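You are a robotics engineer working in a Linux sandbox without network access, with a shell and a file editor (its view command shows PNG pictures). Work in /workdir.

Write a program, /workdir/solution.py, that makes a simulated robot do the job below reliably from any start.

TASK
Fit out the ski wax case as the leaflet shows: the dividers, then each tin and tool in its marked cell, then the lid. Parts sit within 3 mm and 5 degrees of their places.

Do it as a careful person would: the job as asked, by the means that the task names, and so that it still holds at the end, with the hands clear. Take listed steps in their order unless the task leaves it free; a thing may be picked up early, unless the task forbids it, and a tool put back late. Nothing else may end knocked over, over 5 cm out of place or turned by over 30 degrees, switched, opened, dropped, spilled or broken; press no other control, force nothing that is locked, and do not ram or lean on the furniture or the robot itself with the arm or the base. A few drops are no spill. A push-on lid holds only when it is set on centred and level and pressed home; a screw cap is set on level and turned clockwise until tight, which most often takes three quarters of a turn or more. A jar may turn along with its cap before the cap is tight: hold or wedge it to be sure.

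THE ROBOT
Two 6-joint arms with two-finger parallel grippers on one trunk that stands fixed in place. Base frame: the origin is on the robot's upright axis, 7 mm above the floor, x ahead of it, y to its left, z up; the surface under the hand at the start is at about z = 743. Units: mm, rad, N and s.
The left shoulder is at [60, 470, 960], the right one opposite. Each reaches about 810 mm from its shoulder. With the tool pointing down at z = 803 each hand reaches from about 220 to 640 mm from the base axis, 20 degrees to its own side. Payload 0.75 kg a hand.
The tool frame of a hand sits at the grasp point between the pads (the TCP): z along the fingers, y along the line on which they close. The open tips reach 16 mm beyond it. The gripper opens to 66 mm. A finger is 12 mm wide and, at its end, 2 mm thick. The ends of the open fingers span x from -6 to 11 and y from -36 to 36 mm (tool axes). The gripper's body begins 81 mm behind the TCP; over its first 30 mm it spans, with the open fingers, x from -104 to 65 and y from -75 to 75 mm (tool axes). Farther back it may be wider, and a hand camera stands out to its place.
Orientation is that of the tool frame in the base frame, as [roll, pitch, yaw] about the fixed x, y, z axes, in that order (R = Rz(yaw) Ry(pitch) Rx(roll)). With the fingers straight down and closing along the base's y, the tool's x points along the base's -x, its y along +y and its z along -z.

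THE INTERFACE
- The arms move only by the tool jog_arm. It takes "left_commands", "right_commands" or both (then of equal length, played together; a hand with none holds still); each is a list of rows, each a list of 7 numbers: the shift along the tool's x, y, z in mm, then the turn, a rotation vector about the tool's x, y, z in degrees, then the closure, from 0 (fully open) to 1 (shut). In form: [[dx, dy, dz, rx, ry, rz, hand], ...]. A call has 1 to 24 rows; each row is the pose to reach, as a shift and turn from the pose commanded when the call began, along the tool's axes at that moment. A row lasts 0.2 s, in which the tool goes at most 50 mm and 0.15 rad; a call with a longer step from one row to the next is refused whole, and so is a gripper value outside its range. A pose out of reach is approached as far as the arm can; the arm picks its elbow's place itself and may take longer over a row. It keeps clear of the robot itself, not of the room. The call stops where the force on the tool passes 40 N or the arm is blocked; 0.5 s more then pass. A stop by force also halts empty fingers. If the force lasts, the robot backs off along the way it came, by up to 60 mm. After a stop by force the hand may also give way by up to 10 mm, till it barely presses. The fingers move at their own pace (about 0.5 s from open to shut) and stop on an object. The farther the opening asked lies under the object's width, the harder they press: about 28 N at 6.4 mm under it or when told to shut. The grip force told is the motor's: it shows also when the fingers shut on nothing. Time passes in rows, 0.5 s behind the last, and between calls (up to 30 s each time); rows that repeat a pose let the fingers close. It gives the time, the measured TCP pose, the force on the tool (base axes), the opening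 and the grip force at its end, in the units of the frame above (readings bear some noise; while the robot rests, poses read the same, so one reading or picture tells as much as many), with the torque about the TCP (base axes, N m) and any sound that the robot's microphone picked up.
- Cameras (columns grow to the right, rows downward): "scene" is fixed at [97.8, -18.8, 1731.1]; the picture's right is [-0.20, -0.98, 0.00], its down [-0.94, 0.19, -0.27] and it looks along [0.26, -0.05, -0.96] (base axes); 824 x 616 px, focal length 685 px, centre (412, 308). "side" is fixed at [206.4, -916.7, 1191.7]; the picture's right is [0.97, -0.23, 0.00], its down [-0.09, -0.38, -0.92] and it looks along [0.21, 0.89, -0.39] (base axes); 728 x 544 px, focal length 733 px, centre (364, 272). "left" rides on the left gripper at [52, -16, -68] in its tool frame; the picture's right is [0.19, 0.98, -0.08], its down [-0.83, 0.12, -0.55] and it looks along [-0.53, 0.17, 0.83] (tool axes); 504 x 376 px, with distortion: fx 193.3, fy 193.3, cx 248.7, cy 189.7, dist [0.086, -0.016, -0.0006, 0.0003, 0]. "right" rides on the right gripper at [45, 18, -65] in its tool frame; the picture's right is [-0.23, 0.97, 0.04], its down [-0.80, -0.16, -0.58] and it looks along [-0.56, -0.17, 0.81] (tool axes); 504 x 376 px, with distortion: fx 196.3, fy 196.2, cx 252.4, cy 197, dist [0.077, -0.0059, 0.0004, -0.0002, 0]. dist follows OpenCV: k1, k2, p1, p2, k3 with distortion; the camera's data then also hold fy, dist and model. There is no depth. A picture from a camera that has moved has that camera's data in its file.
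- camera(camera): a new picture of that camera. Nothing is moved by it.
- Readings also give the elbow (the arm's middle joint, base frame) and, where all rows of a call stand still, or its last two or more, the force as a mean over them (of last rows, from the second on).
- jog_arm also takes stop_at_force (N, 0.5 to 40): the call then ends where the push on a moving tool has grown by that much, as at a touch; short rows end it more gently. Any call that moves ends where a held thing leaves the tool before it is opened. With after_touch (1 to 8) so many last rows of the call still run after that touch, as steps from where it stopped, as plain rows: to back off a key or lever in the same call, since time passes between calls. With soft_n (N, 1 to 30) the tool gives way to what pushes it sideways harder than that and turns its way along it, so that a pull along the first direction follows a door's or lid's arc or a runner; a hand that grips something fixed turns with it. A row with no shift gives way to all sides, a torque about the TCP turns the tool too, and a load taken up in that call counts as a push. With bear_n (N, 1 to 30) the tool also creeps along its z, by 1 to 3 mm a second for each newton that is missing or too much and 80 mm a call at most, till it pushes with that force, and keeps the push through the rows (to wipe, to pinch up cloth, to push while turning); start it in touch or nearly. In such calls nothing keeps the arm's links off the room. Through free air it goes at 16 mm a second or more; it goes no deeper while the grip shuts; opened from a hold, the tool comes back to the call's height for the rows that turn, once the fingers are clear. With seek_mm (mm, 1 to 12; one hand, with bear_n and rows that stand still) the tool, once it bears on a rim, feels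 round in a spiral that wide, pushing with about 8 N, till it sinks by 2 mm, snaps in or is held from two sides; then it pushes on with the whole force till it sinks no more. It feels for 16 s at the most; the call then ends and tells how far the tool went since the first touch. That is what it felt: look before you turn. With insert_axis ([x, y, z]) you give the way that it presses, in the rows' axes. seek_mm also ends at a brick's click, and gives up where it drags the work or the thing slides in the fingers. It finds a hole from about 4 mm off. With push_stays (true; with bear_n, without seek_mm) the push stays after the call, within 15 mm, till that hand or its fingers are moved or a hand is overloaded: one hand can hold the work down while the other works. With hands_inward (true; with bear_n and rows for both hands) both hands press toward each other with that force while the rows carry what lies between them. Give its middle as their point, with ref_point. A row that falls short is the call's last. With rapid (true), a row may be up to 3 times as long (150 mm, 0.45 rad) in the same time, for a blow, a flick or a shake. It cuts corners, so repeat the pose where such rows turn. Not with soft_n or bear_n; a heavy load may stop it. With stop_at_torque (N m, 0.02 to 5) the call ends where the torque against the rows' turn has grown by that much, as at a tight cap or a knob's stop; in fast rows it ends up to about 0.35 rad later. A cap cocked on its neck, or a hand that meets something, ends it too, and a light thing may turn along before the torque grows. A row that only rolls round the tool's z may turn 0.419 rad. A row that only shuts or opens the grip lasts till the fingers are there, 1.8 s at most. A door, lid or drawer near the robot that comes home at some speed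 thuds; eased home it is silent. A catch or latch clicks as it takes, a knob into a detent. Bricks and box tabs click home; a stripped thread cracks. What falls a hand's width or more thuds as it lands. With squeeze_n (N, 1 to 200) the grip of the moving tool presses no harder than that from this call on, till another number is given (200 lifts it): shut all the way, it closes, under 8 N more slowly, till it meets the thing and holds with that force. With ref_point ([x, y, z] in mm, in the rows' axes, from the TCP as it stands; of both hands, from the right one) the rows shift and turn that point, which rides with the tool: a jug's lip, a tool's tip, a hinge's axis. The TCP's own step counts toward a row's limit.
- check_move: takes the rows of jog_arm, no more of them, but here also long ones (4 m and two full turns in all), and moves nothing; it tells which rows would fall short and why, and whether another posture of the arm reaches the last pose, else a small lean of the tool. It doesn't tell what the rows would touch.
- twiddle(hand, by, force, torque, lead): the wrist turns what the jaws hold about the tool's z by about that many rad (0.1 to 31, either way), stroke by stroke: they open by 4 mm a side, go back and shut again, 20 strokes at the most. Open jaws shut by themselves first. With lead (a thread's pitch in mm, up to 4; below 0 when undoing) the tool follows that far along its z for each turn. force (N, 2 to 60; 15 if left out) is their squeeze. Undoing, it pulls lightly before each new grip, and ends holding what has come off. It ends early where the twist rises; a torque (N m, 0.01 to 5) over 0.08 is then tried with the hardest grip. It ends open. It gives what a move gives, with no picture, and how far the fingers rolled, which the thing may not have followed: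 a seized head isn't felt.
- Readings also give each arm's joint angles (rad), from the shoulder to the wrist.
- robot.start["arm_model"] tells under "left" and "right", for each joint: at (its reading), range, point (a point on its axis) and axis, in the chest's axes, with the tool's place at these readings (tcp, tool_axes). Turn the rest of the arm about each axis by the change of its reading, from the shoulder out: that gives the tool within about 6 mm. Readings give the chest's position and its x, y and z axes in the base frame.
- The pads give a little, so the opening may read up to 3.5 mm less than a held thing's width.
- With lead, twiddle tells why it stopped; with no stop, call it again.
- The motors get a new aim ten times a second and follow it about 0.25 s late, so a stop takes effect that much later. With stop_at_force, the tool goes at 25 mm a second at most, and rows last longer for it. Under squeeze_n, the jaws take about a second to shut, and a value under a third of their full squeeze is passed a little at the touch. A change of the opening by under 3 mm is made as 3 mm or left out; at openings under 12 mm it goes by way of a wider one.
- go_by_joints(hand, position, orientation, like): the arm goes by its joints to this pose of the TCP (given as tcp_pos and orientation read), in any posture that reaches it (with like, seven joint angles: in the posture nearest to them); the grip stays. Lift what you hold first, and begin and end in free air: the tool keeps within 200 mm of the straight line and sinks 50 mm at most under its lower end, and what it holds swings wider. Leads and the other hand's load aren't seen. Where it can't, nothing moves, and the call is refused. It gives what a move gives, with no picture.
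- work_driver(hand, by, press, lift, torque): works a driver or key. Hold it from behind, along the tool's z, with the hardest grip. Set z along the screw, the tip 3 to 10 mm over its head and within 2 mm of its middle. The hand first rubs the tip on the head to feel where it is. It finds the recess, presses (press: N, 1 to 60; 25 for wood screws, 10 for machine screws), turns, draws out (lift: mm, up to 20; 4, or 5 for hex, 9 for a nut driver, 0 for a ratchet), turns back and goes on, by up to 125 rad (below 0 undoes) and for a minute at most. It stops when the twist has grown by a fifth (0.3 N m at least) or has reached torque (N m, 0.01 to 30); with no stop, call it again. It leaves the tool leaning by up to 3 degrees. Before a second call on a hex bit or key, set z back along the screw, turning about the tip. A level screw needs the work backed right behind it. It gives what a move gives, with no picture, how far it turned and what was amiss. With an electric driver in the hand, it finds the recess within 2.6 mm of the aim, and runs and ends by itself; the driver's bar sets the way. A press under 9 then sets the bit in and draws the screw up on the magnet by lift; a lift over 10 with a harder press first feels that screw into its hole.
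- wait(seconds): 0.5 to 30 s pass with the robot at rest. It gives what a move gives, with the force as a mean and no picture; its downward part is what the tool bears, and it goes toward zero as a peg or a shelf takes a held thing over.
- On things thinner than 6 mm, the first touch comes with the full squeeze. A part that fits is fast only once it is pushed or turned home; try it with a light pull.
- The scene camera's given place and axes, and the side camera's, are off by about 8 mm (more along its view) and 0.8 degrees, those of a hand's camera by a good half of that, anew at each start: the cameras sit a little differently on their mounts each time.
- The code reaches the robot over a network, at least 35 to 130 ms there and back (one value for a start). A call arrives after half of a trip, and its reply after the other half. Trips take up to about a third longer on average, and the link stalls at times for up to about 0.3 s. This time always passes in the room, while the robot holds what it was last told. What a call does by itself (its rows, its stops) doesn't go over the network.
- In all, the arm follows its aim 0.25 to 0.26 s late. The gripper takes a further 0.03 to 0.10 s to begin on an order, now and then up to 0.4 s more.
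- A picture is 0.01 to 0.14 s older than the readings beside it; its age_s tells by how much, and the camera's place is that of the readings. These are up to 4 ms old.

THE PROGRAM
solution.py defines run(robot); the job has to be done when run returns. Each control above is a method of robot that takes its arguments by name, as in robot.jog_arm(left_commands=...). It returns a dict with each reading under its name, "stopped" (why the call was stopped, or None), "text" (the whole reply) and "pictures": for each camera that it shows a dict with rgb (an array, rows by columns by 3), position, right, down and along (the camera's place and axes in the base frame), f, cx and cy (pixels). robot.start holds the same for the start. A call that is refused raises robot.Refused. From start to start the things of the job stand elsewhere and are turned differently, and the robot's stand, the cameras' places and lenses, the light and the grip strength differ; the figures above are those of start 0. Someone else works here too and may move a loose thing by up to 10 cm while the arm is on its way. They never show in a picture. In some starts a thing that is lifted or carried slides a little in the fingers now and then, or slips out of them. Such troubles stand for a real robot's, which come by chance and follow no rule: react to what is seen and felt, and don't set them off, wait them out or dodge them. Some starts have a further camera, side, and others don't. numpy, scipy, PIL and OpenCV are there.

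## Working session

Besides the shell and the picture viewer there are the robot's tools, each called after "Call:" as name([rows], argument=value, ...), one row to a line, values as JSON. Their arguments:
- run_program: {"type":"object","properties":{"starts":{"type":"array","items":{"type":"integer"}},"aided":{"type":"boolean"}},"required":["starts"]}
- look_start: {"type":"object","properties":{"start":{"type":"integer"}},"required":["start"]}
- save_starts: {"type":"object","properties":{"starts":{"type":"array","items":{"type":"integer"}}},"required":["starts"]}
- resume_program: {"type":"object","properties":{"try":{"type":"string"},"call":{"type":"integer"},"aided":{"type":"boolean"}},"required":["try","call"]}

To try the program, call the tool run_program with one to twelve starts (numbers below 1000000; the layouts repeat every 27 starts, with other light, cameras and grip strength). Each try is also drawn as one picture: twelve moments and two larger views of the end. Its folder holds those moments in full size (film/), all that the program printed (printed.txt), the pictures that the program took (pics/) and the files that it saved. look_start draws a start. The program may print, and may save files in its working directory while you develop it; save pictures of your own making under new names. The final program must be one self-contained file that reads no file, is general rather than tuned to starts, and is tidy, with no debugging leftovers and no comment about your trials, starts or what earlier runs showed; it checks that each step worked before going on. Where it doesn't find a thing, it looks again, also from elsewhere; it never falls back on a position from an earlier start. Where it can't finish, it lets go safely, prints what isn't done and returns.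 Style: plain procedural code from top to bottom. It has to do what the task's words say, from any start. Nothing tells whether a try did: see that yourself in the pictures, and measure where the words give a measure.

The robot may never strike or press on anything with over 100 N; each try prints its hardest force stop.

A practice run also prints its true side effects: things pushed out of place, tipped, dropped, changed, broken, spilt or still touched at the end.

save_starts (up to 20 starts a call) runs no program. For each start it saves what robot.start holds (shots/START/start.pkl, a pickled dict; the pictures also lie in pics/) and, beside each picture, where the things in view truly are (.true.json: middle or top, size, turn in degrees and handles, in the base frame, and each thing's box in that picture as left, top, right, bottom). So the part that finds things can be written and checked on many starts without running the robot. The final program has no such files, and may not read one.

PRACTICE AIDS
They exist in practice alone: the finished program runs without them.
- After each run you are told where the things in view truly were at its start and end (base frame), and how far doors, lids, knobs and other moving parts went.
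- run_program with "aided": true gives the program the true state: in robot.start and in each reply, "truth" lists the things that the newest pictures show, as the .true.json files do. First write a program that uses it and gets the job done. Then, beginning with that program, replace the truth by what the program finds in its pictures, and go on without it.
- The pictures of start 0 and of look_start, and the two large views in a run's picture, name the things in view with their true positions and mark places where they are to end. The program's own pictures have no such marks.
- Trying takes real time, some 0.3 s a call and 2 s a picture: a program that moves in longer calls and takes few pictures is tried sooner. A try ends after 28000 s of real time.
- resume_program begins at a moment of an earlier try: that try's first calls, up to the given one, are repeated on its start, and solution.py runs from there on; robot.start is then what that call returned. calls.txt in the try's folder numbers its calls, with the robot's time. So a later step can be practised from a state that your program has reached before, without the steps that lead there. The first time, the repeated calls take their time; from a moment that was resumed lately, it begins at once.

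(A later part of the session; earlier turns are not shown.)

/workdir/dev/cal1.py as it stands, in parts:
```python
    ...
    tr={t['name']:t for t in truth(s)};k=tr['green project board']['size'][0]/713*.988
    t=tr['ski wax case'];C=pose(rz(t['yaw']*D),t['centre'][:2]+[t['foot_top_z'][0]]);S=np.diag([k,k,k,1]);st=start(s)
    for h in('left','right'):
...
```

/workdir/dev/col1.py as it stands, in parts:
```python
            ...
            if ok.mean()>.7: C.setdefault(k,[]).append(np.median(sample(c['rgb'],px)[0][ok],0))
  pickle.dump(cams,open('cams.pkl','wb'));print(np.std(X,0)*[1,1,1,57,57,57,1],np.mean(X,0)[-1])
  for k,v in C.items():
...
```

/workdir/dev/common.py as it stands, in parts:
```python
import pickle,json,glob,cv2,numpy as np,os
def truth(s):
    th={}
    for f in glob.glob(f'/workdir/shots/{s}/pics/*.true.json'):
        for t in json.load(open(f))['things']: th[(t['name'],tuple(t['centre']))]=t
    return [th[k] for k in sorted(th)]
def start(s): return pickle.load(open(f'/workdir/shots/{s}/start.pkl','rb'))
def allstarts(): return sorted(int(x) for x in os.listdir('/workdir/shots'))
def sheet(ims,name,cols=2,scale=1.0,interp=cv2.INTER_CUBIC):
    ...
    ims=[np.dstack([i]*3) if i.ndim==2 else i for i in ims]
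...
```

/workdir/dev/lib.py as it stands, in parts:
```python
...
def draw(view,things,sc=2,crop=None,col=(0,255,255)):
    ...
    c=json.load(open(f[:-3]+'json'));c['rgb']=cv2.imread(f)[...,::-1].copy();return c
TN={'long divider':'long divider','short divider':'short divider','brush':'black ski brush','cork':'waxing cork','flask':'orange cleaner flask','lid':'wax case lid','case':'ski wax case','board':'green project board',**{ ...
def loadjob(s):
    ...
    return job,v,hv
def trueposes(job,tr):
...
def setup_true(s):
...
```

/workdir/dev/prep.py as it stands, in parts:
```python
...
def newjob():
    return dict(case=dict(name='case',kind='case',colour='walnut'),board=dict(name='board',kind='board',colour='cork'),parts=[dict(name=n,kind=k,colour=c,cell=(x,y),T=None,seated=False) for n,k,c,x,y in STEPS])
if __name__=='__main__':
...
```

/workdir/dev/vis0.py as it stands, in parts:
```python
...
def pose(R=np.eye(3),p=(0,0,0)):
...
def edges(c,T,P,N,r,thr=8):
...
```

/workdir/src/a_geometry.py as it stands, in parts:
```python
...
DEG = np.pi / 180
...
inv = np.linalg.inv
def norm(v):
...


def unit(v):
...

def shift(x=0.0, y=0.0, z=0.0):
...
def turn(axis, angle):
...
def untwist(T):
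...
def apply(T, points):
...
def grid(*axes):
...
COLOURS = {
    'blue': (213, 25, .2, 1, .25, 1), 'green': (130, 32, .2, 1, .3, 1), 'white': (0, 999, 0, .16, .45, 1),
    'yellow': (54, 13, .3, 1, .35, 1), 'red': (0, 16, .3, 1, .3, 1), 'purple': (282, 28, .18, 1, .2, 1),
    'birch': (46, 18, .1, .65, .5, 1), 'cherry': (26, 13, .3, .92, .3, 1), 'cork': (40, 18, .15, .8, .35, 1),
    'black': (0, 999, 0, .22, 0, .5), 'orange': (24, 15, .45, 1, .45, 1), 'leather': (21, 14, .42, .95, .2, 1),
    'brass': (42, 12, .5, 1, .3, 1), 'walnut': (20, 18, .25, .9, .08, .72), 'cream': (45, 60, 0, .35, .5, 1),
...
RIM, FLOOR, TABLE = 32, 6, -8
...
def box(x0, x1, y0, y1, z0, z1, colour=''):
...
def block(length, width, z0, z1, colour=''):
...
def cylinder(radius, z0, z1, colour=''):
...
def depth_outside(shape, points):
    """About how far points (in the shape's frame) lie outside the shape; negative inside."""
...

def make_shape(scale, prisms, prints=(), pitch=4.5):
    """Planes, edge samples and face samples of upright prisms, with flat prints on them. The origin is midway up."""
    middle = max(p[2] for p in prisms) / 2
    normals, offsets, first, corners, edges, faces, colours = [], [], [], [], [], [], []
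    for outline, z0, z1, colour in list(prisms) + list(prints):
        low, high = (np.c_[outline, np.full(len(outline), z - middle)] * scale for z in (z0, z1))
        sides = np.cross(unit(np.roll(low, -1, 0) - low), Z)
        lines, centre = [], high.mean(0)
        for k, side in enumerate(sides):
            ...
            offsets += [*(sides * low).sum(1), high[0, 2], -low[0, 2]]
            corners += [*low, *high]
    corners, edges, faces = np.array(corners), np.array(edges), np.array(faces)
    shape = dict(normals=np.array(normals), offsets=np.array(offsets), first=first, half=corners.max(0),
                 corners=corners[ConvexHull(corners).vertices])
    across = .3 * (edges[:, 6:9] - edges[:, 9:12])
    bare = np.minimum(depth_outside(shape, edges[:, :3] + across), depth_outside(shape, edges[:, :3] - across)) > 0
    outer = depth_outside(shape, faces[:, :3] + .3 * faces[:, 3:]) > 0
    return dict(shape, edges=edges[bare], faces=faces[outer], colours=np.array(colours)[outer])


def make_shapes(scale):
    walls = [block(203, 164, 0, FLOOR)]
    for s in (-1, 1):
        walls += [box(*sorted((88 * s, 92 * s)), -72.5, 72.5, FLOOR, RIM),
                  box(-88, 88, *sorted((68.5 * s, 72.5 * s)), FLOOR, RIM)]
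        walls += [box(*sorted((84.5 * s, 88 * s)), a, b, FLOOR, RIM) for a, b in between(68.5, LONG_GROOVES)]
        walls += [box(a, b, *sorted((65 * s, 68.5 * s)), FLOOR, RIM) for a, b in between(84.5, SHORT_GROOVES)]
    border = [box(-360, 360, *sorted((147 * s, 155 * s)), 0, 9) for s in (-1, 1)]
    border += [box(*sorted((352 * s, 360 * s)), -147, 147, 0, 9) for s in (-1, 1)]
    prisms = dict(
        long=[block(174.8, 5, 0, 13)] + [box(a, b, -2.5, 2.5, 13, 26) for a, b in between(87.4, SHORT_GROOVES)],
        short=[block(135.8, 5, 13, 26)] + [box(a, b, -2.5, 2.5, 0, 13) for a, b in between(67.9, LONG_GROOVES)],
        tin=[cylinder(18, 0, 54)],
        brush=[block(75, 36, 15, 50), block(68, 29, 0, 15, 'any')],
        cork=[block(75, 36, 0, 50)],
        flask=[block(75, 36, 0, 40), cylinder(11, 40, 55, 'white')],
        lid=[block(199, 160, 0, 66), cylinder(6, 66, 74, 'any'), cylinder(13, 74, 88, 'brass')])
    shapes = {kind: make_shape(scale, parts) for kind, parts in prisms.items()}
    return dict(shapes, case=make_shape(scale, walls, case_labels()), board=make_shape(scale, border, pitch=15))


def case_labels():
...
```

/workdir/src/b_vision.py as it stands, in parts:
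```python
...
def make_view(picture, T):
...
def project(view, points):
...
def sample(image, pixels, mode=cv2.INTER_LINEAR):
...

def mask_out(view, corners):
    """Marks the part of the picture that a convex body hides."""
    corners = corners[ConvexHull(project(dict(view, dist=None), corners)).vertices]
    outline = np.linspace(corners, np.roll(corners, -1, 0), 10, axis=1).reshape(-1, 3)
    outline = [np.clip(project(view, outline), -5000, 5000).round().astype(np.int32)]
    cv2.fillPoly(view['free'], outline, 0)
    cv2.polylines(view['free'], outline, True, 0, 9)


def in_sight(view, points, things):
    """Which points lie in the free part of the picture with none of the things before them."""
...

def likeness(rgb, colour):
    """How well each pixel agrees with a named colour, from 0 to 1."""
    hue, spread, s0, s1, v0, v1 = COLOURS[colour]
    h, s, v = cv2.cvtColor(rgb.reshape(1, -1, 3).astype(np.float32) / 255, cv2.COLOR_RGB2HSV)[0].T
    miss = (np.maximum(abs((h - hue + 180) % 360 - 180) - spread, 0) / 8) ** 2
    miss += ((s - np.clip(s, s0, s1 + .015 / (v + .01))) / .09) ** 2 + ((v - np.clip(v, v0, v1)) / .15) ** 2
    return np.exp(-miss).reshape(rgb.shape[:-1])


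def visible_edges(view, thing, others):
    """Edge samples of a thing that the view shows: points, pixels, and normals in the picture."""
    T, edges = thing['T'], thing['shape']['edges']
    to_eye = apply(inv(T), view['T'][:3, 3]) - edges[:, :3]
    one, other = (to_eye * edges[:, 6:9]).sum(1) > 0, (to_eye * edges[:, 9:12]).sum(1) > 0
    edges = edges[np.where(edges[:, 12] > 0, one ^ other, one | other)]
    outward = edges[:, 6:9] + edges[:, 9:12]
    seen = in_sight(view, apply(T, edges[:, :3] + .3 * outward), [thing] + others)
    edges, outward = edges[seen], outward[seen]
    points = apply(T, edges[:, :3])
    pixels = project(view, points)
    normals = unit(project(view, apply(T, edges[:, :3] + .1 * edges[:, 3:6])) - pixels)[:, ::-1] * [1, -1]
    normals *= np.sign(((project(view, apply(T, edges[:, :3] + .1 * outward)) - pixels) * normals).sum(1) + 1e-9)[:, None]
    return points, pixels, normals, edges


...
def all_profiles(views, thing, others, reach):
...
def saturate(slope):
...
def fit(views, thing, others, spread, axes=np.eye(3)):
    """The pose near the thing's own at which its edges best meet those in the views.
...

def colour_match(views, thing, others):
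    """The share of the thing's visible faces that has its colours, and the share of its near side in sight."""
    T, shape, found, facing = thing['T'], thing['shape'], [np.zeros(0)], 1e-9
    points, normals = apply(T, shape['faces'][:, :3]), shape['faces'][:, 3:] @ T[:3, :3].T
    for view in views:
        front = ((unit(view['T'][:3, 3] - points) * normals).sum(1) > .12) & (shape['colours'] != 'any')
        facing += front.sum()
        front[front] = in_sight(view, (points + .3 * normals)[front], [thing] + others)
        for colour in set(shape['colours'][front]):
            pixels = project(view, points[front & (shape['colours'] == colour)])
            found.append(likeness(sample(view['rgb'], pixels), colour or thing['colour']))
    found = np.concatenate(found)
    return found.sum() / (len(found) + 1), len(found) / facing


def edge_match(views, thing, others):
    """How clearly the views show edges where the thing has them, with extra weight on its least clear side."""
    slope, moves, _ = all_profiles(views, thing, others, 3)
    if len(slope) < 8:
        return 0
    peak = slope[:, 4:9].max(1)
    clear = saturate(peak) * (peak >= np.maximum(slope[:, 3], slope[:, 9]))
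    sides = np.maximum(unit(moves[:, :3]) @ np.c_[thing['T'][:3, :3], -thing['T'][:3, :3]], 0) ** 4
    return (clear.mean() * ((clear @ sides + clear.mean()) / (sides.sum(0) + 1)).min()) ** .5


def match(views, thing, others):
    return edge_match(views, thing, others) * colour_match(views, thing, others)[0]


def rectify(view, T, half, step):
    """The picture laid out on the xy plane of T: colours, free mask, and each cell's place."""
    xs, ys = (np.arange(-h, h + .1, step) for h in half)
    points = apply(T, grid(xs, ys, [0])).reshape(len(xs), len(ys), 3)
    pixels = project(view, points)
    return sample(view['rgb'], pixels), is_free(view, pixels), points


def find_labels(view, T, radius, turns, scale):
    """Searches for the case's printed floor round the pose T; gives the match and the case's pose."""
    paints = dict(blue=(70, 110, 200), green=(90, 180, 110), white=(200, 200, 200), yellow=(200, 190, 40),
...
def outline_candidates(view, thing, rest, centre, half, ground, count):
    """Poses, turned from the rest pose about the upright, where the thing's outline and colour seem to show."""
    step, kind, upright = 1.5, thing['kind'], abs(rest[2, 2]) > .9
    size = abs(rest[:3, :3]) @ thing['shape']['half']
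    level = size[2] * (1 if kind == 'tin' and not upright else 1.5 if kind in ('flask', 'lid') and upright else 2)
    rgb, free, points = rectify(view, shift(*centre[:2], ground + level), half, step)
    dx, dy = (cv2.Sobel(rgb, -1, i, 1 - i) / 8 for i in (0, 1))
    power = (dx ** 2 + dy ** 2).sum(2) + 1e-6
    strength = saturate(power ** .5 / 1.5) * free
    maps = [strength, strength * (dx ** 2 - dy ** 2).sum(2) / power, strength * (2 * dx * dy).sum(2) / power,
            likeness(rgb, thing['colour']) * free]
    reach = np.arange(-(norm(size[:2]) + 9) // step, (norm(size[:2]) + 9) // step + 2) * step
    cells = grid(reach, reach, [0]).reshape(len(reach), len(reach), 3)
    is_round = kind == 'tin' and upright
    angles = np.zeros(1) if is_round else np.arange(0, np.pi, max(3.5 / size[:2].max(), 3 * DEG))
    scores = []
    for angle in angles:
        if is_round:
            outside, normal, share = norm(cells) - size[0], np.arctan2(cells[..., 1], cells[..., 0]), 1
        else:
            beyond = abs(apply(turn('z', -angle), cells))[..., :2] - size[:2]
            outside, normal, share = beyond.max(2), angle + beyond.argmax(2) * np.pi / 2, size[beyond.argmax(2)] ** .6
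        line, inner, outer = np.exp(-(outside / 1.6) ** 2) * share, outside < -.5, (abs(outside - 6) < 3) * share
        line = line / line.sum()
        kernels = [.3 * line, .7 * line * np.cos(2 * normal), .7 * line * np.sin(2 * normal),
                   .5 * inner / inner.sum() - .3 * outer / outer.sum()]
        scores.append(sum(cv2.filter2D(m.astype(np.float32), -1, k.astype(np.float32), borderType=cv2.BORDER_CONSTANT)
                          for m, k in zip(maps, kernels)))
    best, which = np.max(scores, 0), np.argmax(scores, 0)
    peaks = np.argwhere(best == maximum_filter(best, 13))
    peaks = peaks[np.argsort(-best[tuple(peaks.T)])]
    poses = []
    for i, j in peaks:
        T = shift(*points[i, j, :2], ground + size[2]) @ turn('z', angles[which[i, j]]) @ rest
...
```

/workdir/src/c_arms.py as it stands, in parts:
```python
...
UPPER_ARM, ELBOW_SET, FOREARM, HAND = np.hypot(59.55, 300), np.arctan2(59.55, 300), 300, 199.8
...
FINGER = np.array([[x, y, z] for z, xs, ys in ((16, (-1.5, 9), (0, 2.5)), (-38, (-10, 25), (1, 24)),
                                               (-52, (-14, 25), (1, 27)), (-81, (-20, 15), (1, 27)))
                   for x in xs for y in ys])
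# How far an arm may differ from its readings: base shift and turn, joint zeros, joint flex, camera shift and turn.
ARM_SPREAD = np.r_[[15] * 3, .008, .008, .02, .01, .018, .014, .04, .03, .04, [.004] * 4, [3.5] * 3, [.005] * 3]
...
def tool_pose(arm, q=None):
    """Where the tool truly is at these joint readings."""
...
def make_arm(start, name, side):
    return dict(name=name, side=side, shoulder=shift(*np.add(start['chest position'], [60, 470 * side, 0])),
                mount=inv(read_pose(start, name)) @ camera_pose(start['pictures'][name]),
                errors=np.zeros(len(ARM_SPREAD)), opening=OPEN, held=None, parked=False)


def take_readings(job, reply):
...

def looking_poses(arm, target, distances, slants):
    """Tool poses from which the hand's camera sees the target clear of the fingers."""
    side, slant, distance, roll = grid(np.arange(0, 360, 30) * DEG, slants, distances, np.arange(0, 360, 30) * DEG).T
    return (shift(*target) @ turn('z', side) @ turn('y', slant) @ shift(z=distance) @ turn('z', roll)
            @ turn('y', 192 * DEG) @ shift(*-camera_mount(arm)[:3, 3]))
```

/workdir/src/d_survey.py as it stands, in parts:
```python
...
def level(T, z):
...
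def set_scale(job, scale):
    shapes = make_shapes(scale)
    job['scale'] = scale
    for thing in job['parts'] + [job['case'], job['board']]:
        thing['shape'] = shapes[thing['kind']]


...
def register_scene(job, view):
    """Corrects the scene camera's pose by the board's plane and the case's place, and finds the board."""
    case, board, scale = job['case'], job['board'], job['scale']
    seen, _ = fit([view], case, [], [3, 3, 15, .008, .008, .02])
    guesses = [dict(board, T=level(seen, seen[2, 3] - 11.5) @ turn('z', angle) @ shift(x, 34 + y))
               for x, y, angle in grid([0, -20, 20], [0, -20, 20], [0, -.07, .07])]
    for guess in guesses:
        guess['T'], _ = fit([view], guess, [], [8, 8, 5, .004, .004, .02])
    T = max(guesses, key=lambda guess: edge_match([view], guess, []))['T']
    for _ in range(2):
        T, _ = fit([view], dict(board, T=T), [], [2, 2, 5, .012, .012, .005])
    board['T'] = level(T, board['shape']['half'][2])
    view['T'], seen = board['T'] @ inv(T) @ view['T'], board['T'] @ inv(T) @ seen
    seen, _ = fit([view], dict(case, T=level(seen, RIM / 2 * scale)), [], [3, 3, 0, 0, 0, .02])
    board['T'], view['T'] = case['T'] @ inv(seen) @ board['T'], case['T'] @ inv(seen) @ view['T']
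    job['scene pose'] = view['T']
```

```bash
cd /workdir/src && python - <<'E'
s=open('a_geometry.py').read()
s=s.replace("def make_shape(scale, prisms, prints=(), pitch=4.5):","def make_shape(scale, prisms, prints=(), pitch=4.5, rounding=0.0):")
s=s.replace("""    return dict(shape, edges=edges[bare]""","""    edges[:, :3] -= rounding * (edges[:, 6:9] + edges[:, 9:12]) * (1 - edges[:, 12:])
    return dict(shape, rounding=rounding, edges=edges[bare]""")
a=s.index("    border = [box(-360");b=s.index("    prisms = dict(")
s=s[:a]+s[b:]
s=s.replace("block(75, 36, 15, 50), block(68, 29, 0, 15, 'any')","block(75, 36, 18, 50), block(68, 31, 0, 18, 'any')")
s=s.replace("block(75, 36, 0, 40), cylinder(11, 40, 55, 'white')","block(75, 36, 0, 35), cylinder(12.5, 35, 55, 'white')")
s=s.replace("block(199, 160, 0, 66), cylinder(6, 66, 74, 'any')","block(199, 160, 0, 65), cylinder(6, 65, 74, 'any')")
s=s.replace("""    shapes = {kind: make_shape(scale, parts) for kind, parts in prisms.items()}
    return dict(shapes, case=make_shape(scale, walls, case_labels()), board=make_shape(scale, border, pitch=15))
""","""    shapes = {kind: make_shape(scale, parts, rounding=dict(long=0, short=0, tin=.2).get(kind, .5))
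              for kind, parts in prisms.items()}
    return dict(shapes, case=make_shape(scale, walls, case_labels()),
                board=make_shape(scale, [block(720, 310, 0, -TABLE)], [block(703, 293, -TABLE, -TABLE)], pitch=15),
                leaflet=make_shape(scale, [block(420, 350, 0, 3)], pitch=15))
""")
open('a_geometry.py','w').write(s)
s=open('b_vision.py').read()
s=s.replace("edges[:, :3] + .3 * outward","edges[:, :3] + (thing['shape']['rounding'] + .3) * outward")
open('b_vision.py','w').write(s)
s=open('d_survey.py').read()
s=s.replace("seen[2, 3] - 11.5","seen[2, 3] - 19").replace("level(T, board['shape']['half'][2])","level(T, -board['shape']['half'][2])")
open('d_survey.py','w').write(s)
E
cd ../dev && python prep.py && cat > t.py <<'E'
from lib import *
ims=[]
for s in (0,8,21,25,10,14,17,4):
    job,v,hv=loadjob(s);k=job['scale'];R=[]
    for L in(300,320,340,360,380):
      sh=make_shape(k,[block(420,L,0,3)],pitch=15)
      for a in (35,45,55,65):
        t=dict(shape=sh,T=job['board']['T']@shift(0,195*k,-4)@turn('x',a*DEG)@shift(0,L/2*k))
        t['T'],_=fit(hv[::2]+[v],t,[],[5,8,10,.05,.01,.03],job['board']['T'][:3,:3]);R.append((edge_match(hv+[v],t,[]),L,t))
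    e,L,t=max(R,key=lambda r:r[0]);print(s,round(k,3),round(e,2),L,untwist(inv(job['board']['T'])@t['T']@shift(0,-L/2*k))*[1,1,1,57.3,57.3,57.3])
    ims.append(draw(v,[t],1,(t['T'][:3,3],375,300),(255,0,0)))
sheet(ims,'a',4)
E
time python t.py
```

```text
0 scale 0.9926 0.9903 20 [2.   3.57 3.97] [0.53 0.7  0.54] [-4.68 -2.39 23.89 -0.08  0.21 -0.11] 0.59 3
8 scale 0.9606 0.9597 19 [2.26 3.41 5.23] [0.42 0.57 0.32] [15.55  7.95 17.37  0.6  -0.91  1.98] 0.80 3
21 scale 0.9365 0.9403 19 [1.49 2.05 3.16] [0.46 0.73 0.32] [  6.07  -7.29 -19.32  -0.32  -0.26   0.45] 0.67 3
25 scale 0.9244 0.9236 19 [1.96 3.41 5.96] [0.49 0.78 0.36] [-2.69 11.93 17.99  0.66  0.21  1.42] 0.86 3
10 scale 0.9447 0.9472 20 [1.96 2.98 3.6 ] [0.57 0.64 0.57] [-8.43 11.68 -7.18  0.68  0.34 -2.05] 0.87 3
14 scale 0.9802 0.9861 19 [2.36 3.88 5.81] [0.62 0.73 0.47] [  8.02 -12.61  -2.17  -0.71  -0.4   -0.74] 0.61 3
17 scale 0.9472 0.9486 20 [2.21 3.06 3.68] [0.33 0.64 0.53] [  9.06   1.7  -29.93   0.06  -0.61  -1.27] 0.71 3
4 scale 0.9867 0.9833 17 [1.85 2.43 2.47] [0.36 0.75 0.25] [  0.11   3.66 -20.62   0.17   0.11   0.48] 0.79 3
0 0.993 0.41 380 [-12.75 181.24  -1.6   61.07   0.58   0.05]
8 0.961 0.29 300 [ -3.58 192.76 -15.12  39.42  -1.95  -1.42]
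21 0.936 0.58 340 [  4.95 185.59  -1.59  62.78   0.83  -0.11]
25 0.924 0.43 360 [  2.48 185.7    9.04  63.95   1.45   2.81]
10 0.945 0.42 300 [  2.13 179.47  -0.48  64.45  -2.08  -3.33]
14 0.98 0.48 380 [  0.21 184.01  -2.12  59.23   0.8    0.24]
17 0.947 0.47 340 [  0.36 182.38  -0.16  64.41  -0.06  -0.27]
4 0.987 0.39 380 [ -0.02 184.4   -0.9   52.35   0.21  -0.09]
real	0m8.232s
user	0m15.983s
sys	0m0.147s
```

```bash
cd /workdir/src && cat >> d_survey.py <<'E'
def ground_under(job, T):
    """The height of the felt or the table under a pose."""
    spot = apply(inv(job['board']['T']), T[:3, 3])
    return 0 if (abs(spot) < job['board']['shape']['half'])[:2].all() else TABLE * job['scale']


def lowest(thing):
    return apply(thing['T'], thing['shape']['corners'])[..., 2].min(-1)


def others_than(job, thing):
    return [other for other in job['parts'] + [job['case']] if other is not thing and other['T'] is not None]


def overlaps(thing, others, depth=4):
    def enters(a, b):
        return (depth_outside(b['shape'], apply(inv(b['T']) @ a['T'], a['shape']['faces'][:, :3] * .8))
                < -min(depth, b['shape']['half'].min() - 3)).mean() > .04
    return any(enters(thing, other) or enters(other, thing) for other in others if other['kind'] != 'case'
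               and norm(thing['T'][:3, 3] - other['T'][:3, 3]) < norm(thing['shape']['half']) + norm(other['shape']['half']))


def fallen_poses(kind):
    return {'lid': [], 'tin': [turn('x', np.pi / 2)], 'long': [turn('x', np.pi / 2)], 'short': [turn('x', np.pi / 2)]}.get(
        kind, [turn('x', np.pi / 2), turn('y', np.pi / 2)])


def guesses_for(job, view, thing, rest, centre, half):
    guesses, eye, known = [], view['T'][:3, 3], others_than(job, thing)
    for T in outline_candidates(view, thing, rest, centre, half, 0, dict(long=14, short=14, lid=3).get(thing['kind'], 7)):
        ray = T[:3, 3] - eye
        guess = dict(thing, T=shift(*ray * ground_under(job, T) / ray[2]) @ T)
        for spread in (3, 1.5):
            guess['T'], _ = fit([view], guess, known, [spread, spread, 0, 0, 0, spread / thing['shape']['half'].max()])
        guesses.append(guess)
    return guesses


def search(job, view, wanted):
    """Finds the wanted parts in one view, anywhere on or round the board. Those not found keep the pose None."""
    board, guesses = job['board'], []
    half = abs(board['T'][:2, :2]) @ [440, 250]
    for thing in wanted:
        thing['T'] = None
    for fallen, enough in ((False, .55), (True, .2)):
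        missing = {thing['name']: thing for thing in wanted if thing['T'] is None}
        for thing in missing.values():
            for rest in fallen_poses(thing['kind']) if fallen else [np.eye(4)]:
                guesses += guesses_for(job, view, thing, rest, apply(board['T'], 30 * Y), half)
        while guesses:
            known = others_than(job, None)
            for guess in guesses:
                if 'match' not in guess:
                    guess['match'] = 0 if overlaps(guess, known) else match([view], guess, known)
            best = max(guesses, key=lambda guess: guess['match'])
            if best['match'] < enough:
                break
            next(thing for thing in wanted if thing['name'] == best['name'] and thing['T'] is None)['T'] = best['T']
            job.setdefault('dbg', []).append((best['name'], best['match'], max([g['match'] for g in guesses if g['name'] == best['name'] and not overlaps(g, [best])], default=0)))
            guesses = [guess for guess in guesses if any(t['name'] == guess['name'] and t['T'] is None for t in wanted)]
            for guess in guesses:
                if norm(guess['T'][:3, 3] - best['T'][:3, 3]) < norm(guess['shape']['half']) + norm(best['shape']['half']):
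                    del guess['match']


E
python - <<'E'
s=open('b_vision.py').read()
s=s.replace("""    return edge_match(views, thing, others) * colour_match(views, thing, others)[0]
""","""    colour, share = colour_match(views, thing, others)
    return edge_match(views, thing, others) * colour * min(1, share / .5)
""")
open('b_vision.py','w').write(s)
E
cd ../dev && cat > ev1.py <<'E'
from lib import *
def check(job,tr):
    P=trueposes(job,tr);bad=[]
    for p in job['parts']:
        if not P[p['name']]: continue
        e=99 if p['T'] is None else min(norm(T[:2,3]-p['T'][:2,3]) for T,_ in P[p['name']])
        if e>6: bad.append((p['name'],round(e)))
    return bad
if __name__=='__main__':
  ims=[]
  for s in (0,8,21,25,10,14,17,4):
    job,v,hv=loadjob(s);t0=time.time();search(job,v,job['parts'])
    print(s,round(time.time()-t0),check(job,truth(s)),' '.join('%s %d/%d'%(n[:3],a*100,b*100) for n,a,b in job['dbg']))
E
python ev1.py
```

```text
0 14 [('flask', 7), ('lid', 99)] cor 91/48 whi 88/38 red 82/9 pur 74/1 blu 72/6 bru 68/25 fla 63/9 gre 60/35 yel 56/0 lon 49/46 lon 46/30 sho 44/42 sho 42/35
8 20 [('long divider', 141), ('long divider', 43), ('short divider', 192)] cor 90/39 whi 84/54 pur 82/23 lid 75/15 bru 71/34 blu 70/11 red 64/30 gre 59/25 sho 59/48 sho 48/46 lon 46/43 lon 48/39 yel 45/26 fla 44/21
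21 26 [('long divider', 303), ('long divider', 605), ('short divider', 87), ('short divider', 49)] yel 96/27 pur 80/27 bru 78/34 cor 78/40 fla 77/14 red 76/31 whi 76/26 lid 74/19 gre 73/37 blu 91/33 sho 50/48 sho 48/36 lon 45/38 lon 38/35
25 14 [('short divider', 130), ('short divider', 189)] pur 92/1 yel 90/12 cor 83/44 red 82/27 whi 82/14 lid 80/20 gre 71/0 bru 70/26 blu 67/19 lon 63/58 sho 59/59 sho 59/57 lon 58/32 fla 34/24
10 15 [('red tin', 6), ('brush', 332)] fla 93/29 sho 90/90 sho 90/55 lid 87/12 red 81/29 blu 78/12 whi 77/57 cor 75/35 pur 67/9 lon 62/58 lon 58/46 gre 48/38 bru 39/36 yel 38/16
14 21 [('long divider', 143), ('short divider', 322), ('short divider', 93), ('flask', 99)] cor 87/52 red 83/14 whi 79/53 pur 70/6 blu 69/18 bru 67/20 sho 63/56 sho 56/54 gre 55/12 lid 50/15 lon 45/37 yel 40/27 lon 37/37
17 19 [('long divider', 39), ('short divider', 403)] yel 94/23 fla 86/18 red 83/3 bru 81/22 blu 81/0 pur 80/21 whi 77/27 lid 71/19 lon 65/55 gre 62/35 lon 55/40 sho 46/44 sho 44/38 cor 43/21
4 19 [('yellow tin', 133), ('brush', 70), ('cork', 124)] lid 85/18 pur 79/14 whi 76/63 lon 73/70 blu 72/12 fla 72/37 lon 70/46 cor 65/61 red 59/24 gre 56/29 sho 56/53 sho 53/53 bru 42/38 yel 38/28
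```

```bash
cd /workdir/dev && cat > t.py <<'E'
from lib import *
ims=[]
for s in (0,8,21,25,10,14,17,4):
    job,v,hv=setup_true(s);o=[]
    for p in job['parts']:
        ot=others_than(job,p);T=p['T'];p['T'],_=fit([v],p,ot,[2,2,0,0,0,.01]);o.append('%s %d/%d'%(p['name'][:2],edge_match([v],p,ot)*100,colour_match([v],p,ot)[0]*100))
    print(s,*o)
    if s in(21,14,4,8): ims.append(draw(v,[],1.5,(job['board']['T'][:3,3],760,440)))
sheet(ims,'a',2)
E
python t.py
```

```text
0 lo 69/66 lo 46/77 sh 54/78 sh 67/67 bl 73/96 gr 81/72 wh 90/97 ye 96/60 re 61/97 pu 81/97 br 76/98 co 93/98 fl 82/84 li 22/93
8 lo 64/58 lo 58/66 sh 68/50 sh 75/63 bl 75/98 gr 67/81 wh 91/96 ye 98/46 re 83/94 pu 91/96 br 72/98 co 92/98 fl 53/81 li 86/85
21 lo 69/53 lo 78/58 sh 61/44 sh 58/61 bl 31/83 gr 84/90 wh 81/98 ye 97/98 re 79/95 pu 81/98 br 83/97 co 84/90 fl 82/93 li 86/87
25 lo 76/73 lo 70/89 sh 60/80 sh 70/81 bl 73/96 gr 86/85 wh 92/89 ye 94/97 re 81/98 pu 91/98 br 67/98 co 85/98 fl 34/76 li 88/90
10 lo 72/81 lo 83/86 sh 72/95 sh 72/94 bl 80/98 gr 57/85 wh 80/98 ye 98/39 re 85/95 pu 77/98 br 63/98 co 82/92 fl 98/95 li 88/98
14 lo 76/56 lo 59/65 sh 72/67 sh 68/68 bl 89/80 gr 82/67 wh 75/97 ye 85/46 re 87/96 pu 72/98 br 84/98 co 88/98 fl 46/72 li 45/86
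17 lo 69/57 lo 74/89 sh 65/56 sh 64/69 bl 82/98 gr 89/68 wh 93/83 ye 95/98 re 92/92 pu 84/90 br 85/94 co 47/88 fl 87/98 li 80/87
4 lo 77/94 lo 77/92 sh 60/96 sh 55/96 bl 77/94 gr 58/92 wh 75/98 ye 96/31 re 67/95 pu 76/98 br 65/98 co 59/98 fl 84/85 li 92/91
```

View /workdir/v/a.png

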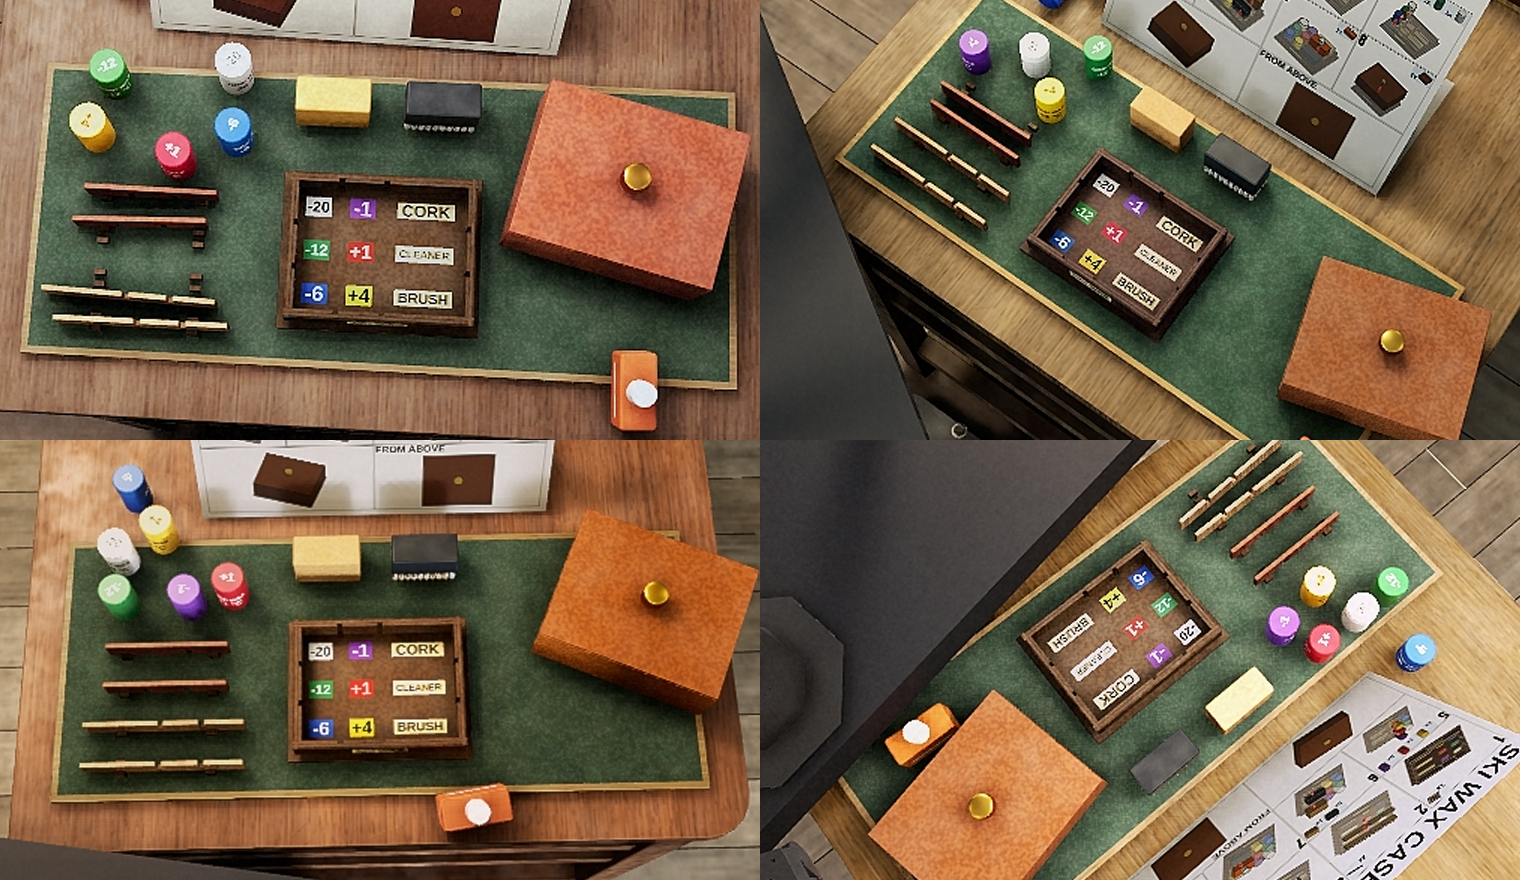

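```bash
cd /workdir/src && python - <<'E'
s=open('b_vision.py').read()
a=s.index("def likeness");b=s.index("def visible_edges")
s=s[:a]+'''def likeness(rgb, colour, lit=1):
    """How well each pixel agrees with a named colour, from 0 to 1, allowing for glare and, unless lit, for shade."""
    hue, spread, s0, s1, v0, v1 = COLOURS[colour]
    h, s, v = cv2.cvtColor(rgb.reshape(1, -1, 3).astype(np.float32) / 255, cv2.COLOR_RGB2HSV)[0].T
    s0, s1 = s0 * np.interp(v, (.85, 1), (1, .4)), s1 + .015 / (v + .01) + .25 * (1 - lit) * (spread < 999)
    miss = (np.maximum(abs((h - hue + 180) % 360 - 180) - spread, 0) / (7 + .4 / (s * v + .01))) ** 2
    miss += ((s - np.clip(s, s0, s1)) / .08) ** 2 + ((v - np.clip(v, v0 * (.25 + .75 * lit), v1)) / .15) ** 2
    return np.exp(-miss).reshape(rgb.shape[:-1])


def mark_backdrop(view, board, things):
    """Adds to the view how much each pixel differs from the felt, border or table that would lie bare there."""
    rows, columns = view['free'].shape
    rays = (grid(range(rows), range(columns))[:, ::-1] - view['centre']) / view['focal']
    if view['dist'] is not None:
        rays = cv2.undistortPoints(rays[None], np.eye(3), np.array(view['dist'], float)).reshape(-1, 2)
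    T = shift(z=-board['shape']['half'][2]) @ inv(board['T']) @ view['T']
    rays = np.c_[rays, np.ones(len(rays))] @ T[:3, :3].T
    ground = (T[:2, 3] + rays[:, :2] * T[2, 3] / np.maximum(-rays[:, 2:], .01)).reshape(rows, columns, 2)
    beyond = (abs(ground) - board['shape']['half'][:2]).max(2)
    bare = dict(view, free=view['free'].copy())
    for thing in things:
        mask_out(bare, apply(thing['T'], thing['shape']['corners']))
    r, g, b = np.moveaxis(np.log(cv2.GaussianBlur(view['rgb'], (0, 0), .7) + 12), 2, 0)
    tone = np.stack([r - g, g - b, np.maximum(r, g)], 2)
    view['novel'] = np.ones((rows, columns), np.float32)
    for start, end in ((-999, -9.5), (-6, -2), (6, 40)):
        known = tone[(beyond > start) & (beyond < end) & (bare['free'] > 0)]
        if len(known):
            off = tone - np.median(known, 0)
            off[..., 2] *= np.where(off[..., 2] < 0, .3, 1)
            off /= np.clip(5 * np.median(abs(known - np.median(known, 0)), 0), [.12, .15, .3], [.22, .3, .7])
            here = (beyond > start - 5) & (beyond < end + (5 if end < 0 else 1e9))
            view['novel'][here] = np.minimum(view['novel'], 1 - np.exp(-norm(off) ** 4))[here]


'''+s[b:]
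a=s.index("def colour_match");b=s.index("def rectify")
s=s[:a]+'''def colour_match(views, thing, others):
    """The share of the thing's visible faces that has its colours, and the share of its near side in sight."""
    T, shape, total, seen, agreeing = thing['T'], thing['shape'], 1e-6, 1e-9, 0
    points, normals = apply(T, shape['faces'][:, :3]), shape['faces'][:, 3:] @ T[:3, :3].T
    for view in views:
        facing = (unit(view['T'][:3, 3] - points) * normals).sum(1)
        front = (facing > .1) & (shape['colours'] != 'any')
        total += facing[front].sum()
        front[front] = in_sight(view, (points + .3 * normals)[front], [thing] + others)
        seen += facing[front].sum()
        for colour in set(shape['colours'][front]):
            these = front & (shape['colours'] == colour)
            pixels = project(view, points[these])
            like = likeness(sample(view['rgb'], pixels), colour or thing['colour'], normals[these, 2].clip(0, 1))
            agreeing += facing[these] @ (like * (.3 + .7 * sample(view['novel'], pixels) if 'novel' in view else 1))
    return agreeing / seen, seen / total


def edge_match(views, thing, others):
    """How clearly the views show edges where the thing has them, with extra weight on its least clear sides."""
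    slope, moves, _ = all_profiles(views, thing, others, 3)
    if len(slope) < 8:
        return 0
    peak = slope[:, 4:9].max(1)
    clear = saturate(1.5 * peak) * (peak >= np.maximum(slope[:, 3], slope[:, 9]))
    sides = np.maximum(unit(moves[:, :3]) @ np.c_[thing['T'][:3, :3], -thing['T'][:3, :3]], 0) ** 4
    return .6 * clear.mean() + .4 * np.sort((clear @ sides + clear.mean()) / (sides.sum(0) + 1))[:2].mean()


def overflow(view, thing, others):
    """How much of the thing's colour goes on beyond its outline, on its worst side."""
    T, shape, worst = thing['T'], thing['shape'], 0
    for side in np.r_[np.eye(3), -np.eye(3)]:
        points = apply(T, shape['faces'][shape['faces'][:, 3:] @ side > .8, :3] + 7 * side)
        rays = unit(points - view['T'][:3, 3])
        seen = in_sight(view, points + rays * 200, [thing] + others)
        if abs(T[2, :3] @ side) < .5 and seen.sum() > 1:
            pixels = project(view, points[seen])
            like = likeness(sample(view['rgb'], pixels), thing['colour'], .5) * sample(view['novel'], pixels)
            worst = max(worst, like.mean())
    return worst


def match(views, thing, others):
    colour, share = colour_match(views, thing, others)
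    spill = overflow(views[0], thing, others) if 'novel' in views[0] else 0
    return edge_match(views, thing, others) * colour * min(1, share / .5) * (1 - .5 * spill)


'''+s[b:]
s=s.replace("likeness(rgb, thing['colour']) * free]","likeness(rgb, thing['colour']) * free * (.2 + .8 * sample(view['novel'], project(view, points)))]")
s=s.replace(".5 * inner / inner.sum() - .3 * outer / outer.sum()]","inner / inner.sum() - .5 * outer / outer.sum()]")
open('b_vision.py','w').write(s)
s=open('a_geometry.py').read()
s=s.replace("'cherry': (26, 13,","'cherry': (22, 15,").replace("'birch': (46, 18","'birch': (46, 15")
open('a_geometry.py','w').write(s)
s=open('d_survey.py').read()
s=s.replace("""        thing['T'] = None
    for fallen""","""        thing['T'] = None
    mark_backdrop(view, board, others_than(job, None))
    for fallen""")
s=s.replace("[spread, spread, 0, 0, 0, spread / thing['shape']['half'].max()])","[spread, spread, 0, lean, lean, spread / thing['shape']['half'].max()])")
s=s.replace("""    for T in outline_candidates(view, thing, rest, centre, half, 0, dict(long=14, short=14, lid=3).get(thing['kind'], 7)):
""","""    lean = .08 if thing['kind'] == 'flask' else .01
    unexplained = dict(view, free=view['free'].copy())
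    for other in known + [job['leaflet']]:
        if other['kind'] != 'case' or thing.get('lifted'):
            mask_out(unexplained, apply(other['T'], other['shape']['corners']), 1)
    for T in outline_candidates(unexplained, thing, rest, centre, half, 0, dict(long=8, short=8, lid=3).get(thing['kind'], 6)):
""")
s=s.replace("""    job['scene pose'] = view['T']
""","""    job['scene pose'] = view['T']
    job['leaflet']['T'] = board['T'] @ shift(0, 180, -4) @ turn('x', 65 * DEG) @ shift(0, 175 * scale)
""").replace("[job['case'], job['board']]:","[job['case'], job['board'], job['leaflet']]:")
open('d_survey.py','w').write(s)
s=open('b_vision.py').read()
s=s.replace("def mask_out(view, corners):","def mask_out(view, corners, hem=9):").replace("True, 0, 9)","True, 0, hem)")
open('b_vision.py','w').write(s)
E
cd ../dev && sed -i "s/board=dict(name='board'/leaflet=dict(name='leaflet',kind='leaflet'),board=dict(name='board'/" prep.py && python prep.py >/dev/null && python ev1.py && cat > t.py <<'E'
from lib import *
ims=[]
for s in (0,8,21,25,10,14,17,4):
    job,v,hv=loadjob(s);mark_backdrop(v,job['board'],[job['case']]);v['rgb']=np.dstack([v['novel']*255]*3);ims.append(rectify(v,job['board']['T']@turn('z',-np.pi/2),(250,450),2.4)[0])
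sheet(ims,'a',4)
E
python t.py
```

```text
0 9 [] blu 84/17 red 84/15 gre 84/12 whi 83/45 lon 77/74 lon 74/32 cor 74/48 bru 74/18 sho 70/67 fla 69/21 sho 67/24 pur 55/13 yel 55/17 lid 51/33
8 11 [] cor 91/54 whi 90/72 pur 88/19 blu 77/19 lid 74/32 sho 70/65 bru 69/27 red 69/0 sho 65/39 gre 64/20 lon 63/57 fla 59/0 lon 57/9 yel 56/22
21 19 [] yel 80/23 pur 78/19 lon 72/60 lid 72/22 red 71/31 bru 71/22 gre 68/15 cor 67/55 fla 65/0 whi 63/24 sho 61/59 lon 60/23 sho 59/20 blu 94/23
25 15 [('short divider', 131), ('flask', 196)] whi 91/31 yel 83/23 cor 82/58 sho 80/73 lon 78/69 pur 77/0 red 76/16 lid 75/26 bru 74/21 sho 73/66 lon 69/33 gre 69/0 blu 68/24 fla 36/33
10 16 [('yellow tin', 195), ('red tin', 6), ('cork', 290), ('flask', 95)] cor 91/76 sho 86/85 sho 85/63 lid 84/17 whi 80/76 red 79/0 pur 75/20 blu 75/17 bru 62/31 lon 61/60 lon 60/29 gre 54/39 yel 31/27 fla 30/28
14 20 [('short divider', 137), ('white tin', 50), ('yellow tin', 320)] blu 76/27 lon 75/74 lon 74/28 bru 74/13 red 70/23 sho 67/62 whi 67/64 lid 66/34 pur 65/12 sho 62/60 fla 55/16 cor 55/55 gre 53/17 yel 30/26
17 16 [] gre 83/7 red 82/13 fla 80/34 blu 76/17 pur 75/0 lon 75/60 whi 75/0 lid 68/31 sho 65/59 bru 61/36 lon 60/24 cor 60/47 sho 59/26 yel 55/33
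4 16 [] whi 83/80 blu 80/15 pur 72/0 lid 71/34 fla 73/18 sho 65/55 gre 63/15 lon 61/60 lon 60/21 red 57/26 bru 56/16 cor 56/0 sho 55/0 yel 42/27
```

View /workdir/v/a.png

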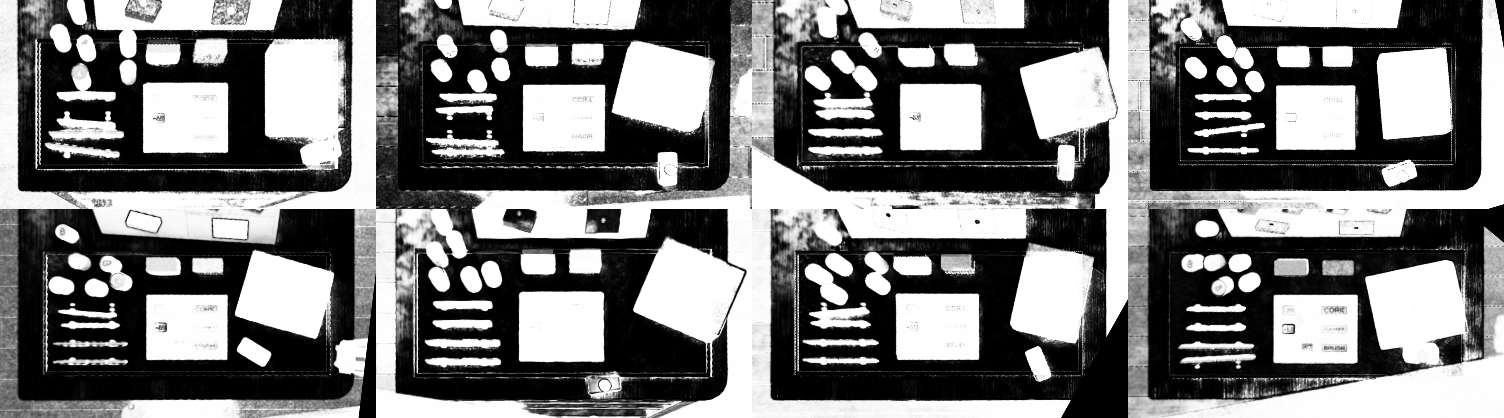

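```bash
cd /workdir/src && python - <<'E'
s=open('d_survey.py').read()
a=s.index("def search(")
s=s[:a]+'''def best_together(options):
    """Takes one guess or None from each list, so that no two overlap and they match best as a whole."""
    clashes, beam = {}, [(0, [])]
    for guesses in options:
        grown = [(total + np.log(.15), chosen + [None]) for total, chosen in beam]
        for (total, chosen), guess in itertools.product(beam, guesses):
            for other in filter(None, chosen):
                if (id(guess), id(other)) not in clashes:
                    clashes[id(guess), id(other)] = overlaps(guess, [other])
            if not any(clashes[id(guess), id(other)] for other in filter(None, chosen)):
                grown.append((total + np.log(guess['match'] + 1e-6), chosen + [guess]))
        beam = sorted(grown, key=lambda entry: -entry[0])[:400]
    return beam[0][1]


def search(job, view, wanted):
    """Finds the wanted parts in one view, anywhere on or round the board. Those not found get the pose None."""
    board, guesses = job['board'], {thing['name']: [] for thing in wanted}
    centre, half = apply(board['T'], 30 * Y), abs(board['T'][:2, :2]) @ [440, 250]
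    for thing in wanted:
        thing['T'], thing['match'] = None, 0
    mark_backdrop(view, board, others_than(job, None))
    for fallen in (False, True):
        for thing in {thing['name']: thing for thing in wanted if thing['match'] < .45 or thing.get('lifted')}.values():
            for rest in fallen_poses(thing['kind']) if fallen else [np.eye(4)]:
                guesses[thing['name']] += guesses_for(job, view, thing, rest, centre, half)
        chosen = best_together([guesses[thing['name']] for thing in wanted])
        for thing, guess in zip(wanted, chosen):
            thing['match'] = guess['match'] if guess else 0
    for thing, guess in zip(wanted, chosen):
        thing['T'] = guess['T'] if guess else None


'''
s=s.replace("""        guesses.append(guess)
""","""        guess['match'] = match([view], guess, known) * (1 if rest[2, 2] > .9 else .85)
        if guess['match'] > .15 and not overlaps(guess, known):
            guesses.append(guess)
""")
open('d_survey.py','w').write(s)
s=open('c_arms.py').read()
s=s.replace("# How far an arm may","""# The rest of the hand as boxes in the tool frame: rail, camera, the block opposite it, and the wrist.
HAND_BOXES = [((-25, 25), (-76, 76), (-112, -80)), ((30, 75), (-32, 32), (-112, -55)),
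              ((-106, -20), (-30, 30), (-150, -80)), ((-50, 60), (-45, 45), (-230, -110))]
# How far an arm may""")
s=s.replace("def looking_poses(",'''def mask_arms(view, arms):
    for arm in arms:
        T, q = tool_pose(arm), arm['q']
        elbow = arm['base'] @ turn('z', q[0]) @ turn('y', q[1] + ELBOW_SET) @ shift(z=UPPER_ARM)
        joints = [grid(*[(-45, 45)] * 3) + P[:3, 3] for P in (arm['base'], elbow, T @ shift(z=-HAND))]
        for corners in ([apply(T, grid(*span)) for span in HAND_BOXES] + [np.vstack(joints[:2]), np.vstack(joints[1:])]
                        + [apply(T, (FINGER + Y * arm['width'] / 2) * [1, side, 1]) for side in (-1, 1)]):
            mask_out(view, corners)


def looking_poses(''')
open('c_arms.py','w').write(s)
E
cd ../dev && cat > ev1.py <<'E'
import os;os.environ['OMP_NUM_THREADS']=os.environ['OPENBLAS_NUM_THREADS']='1'
from lib import *
from prep import newjob
cv2.setNumThreads(1)
def check(job,tr,v):
    P=trueposes(job,tr);bad=[]
    for n in P:
      for T,_ in P[n]:
        L=[p for p in job['parts'] if p['name']==n]
        if not L: continue
        e=min(999 if p['T'] is None else norm(T[:2,3]-p['T'][:2,3]) for p in L);t=dict(L[0],T=T);c,sh=colour_match([v],t,[])
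        if e>8 and sh>.7: t['T'],_=fit([v],t,[],[3,3,0,0,0,.01]);bad.append('%s e%d m%d true e%d c%d o%d'%(n,e,100*L[0]['match'],100*edge_match([v],t,[]),100*colour_match([v],t,[])[0],100*overflow(v,t,[])))
    return bad
def one(s):
    if s<0: job,v,hv=loadjob(~s);s=~s
    else:
        d=start(s);tr={t['name']:t for t in truth(s)};k=tr['green project board']['size'][0]/720;c=tr['ski wax case'];z0=c['foot_top_z'][0]
        job=newjob();set_scale(job,k);job['arms']=[make_arm(d,'left',1),make_arm(d,'right',-1)];take_readings(job,d)
        for a in job['arms']: a['base']=shift(z=-z0)@a['shoulder']
        v=make_view(d['pictures']['scene'],shift(z=-z0)@pickle.load(open('cams.pkl','rb'))[s]);mask_arms(v,job['arms'])
        job['case']['T']=shift(*c['centre'][:2],16*k)@turn('z',c['yaw']*DEG);register_scene(job,v)
        if colour_match([v],job['case'],[])[1]<.3: return
    search(job,v,job['parts']);b=check(job,truth(s),v)
    if b: print(s,'%.2f'%edge_match([v],job['board'],[]),b,flush=True)
    return 1
if __name__=='__main__':
    from multiprocessing import Pool
    print(sum(filter(None,Pool(2).map(one,[int(a) for a in sys.argv[1:]] or [~s for s in (0,8,21,25,10,14,17,4)]+allstarts(),1))))
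E
time python ev1.py
```

```text
25 0.91 ['short divider e40 m80 true e73 c99 o11']
10 0.91 ['yellow tin e202 m28 true e99 c23 o0']
14 0.68 ['short divider e46 m67 true e80 c99 o47', 'cork e172 m52 true e95 c86 o15']
1 0.91 ['short divider e49 m70 true e62 c96 o11']
4 0.82 ['brush e489 m15 true e73 c58 o21']
6 0.89 ['cork e174 m54 true e91 c83 o20']
7 0.82 ['cork e173 m47 true e86 c87 o15', 'lid e999 m0 true e76 c94 o47']
8 0.85 ['yellow tin e9 m34 true e99 c73 o20']
12 0.92 ['yellow tin e13 m25 true e70 c62 o5']
15 0.69 ['short divider e140 m81 true e68 c99 o28', 'lid e8 m43 true e61 c94 o65', 'purple tin e999 m0 true e78 c17 o2']
22 0.68 ['short divider e40 m93 true e62 c99 o7']
24 0.81 ['lid e244 m30 true e48 c95 o99']
25 0.82 ['flask e999 m0 true e61 c93 o97', 'yellow tin e16 m39 true e96 c99 o11']
28 0.97 ['lid e210 m30 true e57 c94 o92']
31 0.58 ['blue tin e8 m76 true e78 c87 o0', 'white tin e60 m71 true e72 c64 o79', 'yellow tin e31 m24 true e97 c50 o56']
33 0.83 ['short divider e16 m61 true e74 c99 o40', 'cork e169 m62 true e94 c75 o15']
34 0.71 ['short divider e44 m46 true e49 c59 o72']
36 0.73 ['short divider e12 m59 true e65 c98 o7']
37 0.79 ['red tin e348 m36 true e87 c62 o79']
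40 0.81 ['short divider e30 m60 true e55 c96 o8', 'lid e279 m23 true e85 c96 o97', 'green tin e121 m44 true e75 c98 o77']
42 0.73 ['short divider e31 m69 true e81 c99 o50', 'green tin e999 m0 true e76 c62 o74']
43 0.89 ['short divider e47 m38 true e68 c36 o44', 'cork e142 m46 true e96 c74 o1']
47 0.76 ['short divider e44 m66 true e53 c60 o8', 'white tin e78 m78 true e93 c95 o24', 'yellow tin e340 m43 true e96 c19 o3']
48 0.81 ['red tin e19 m35 true e84 c66 o2']
58 0.68 ['short divider e42 m63 true e42 c42 o75']
60 0.76 ['short divider e13 m40 true e64 c99 o54', 'short divider e34 m40 true e42 c56 o47']
75 0.76 ['short divider e25 m85 true e62 c99 o17', 'yellow tin e10 m33 true e97 c51 o48']
60
real	9m20.794s
user	17m39.492s
sys	0m23.130s
```

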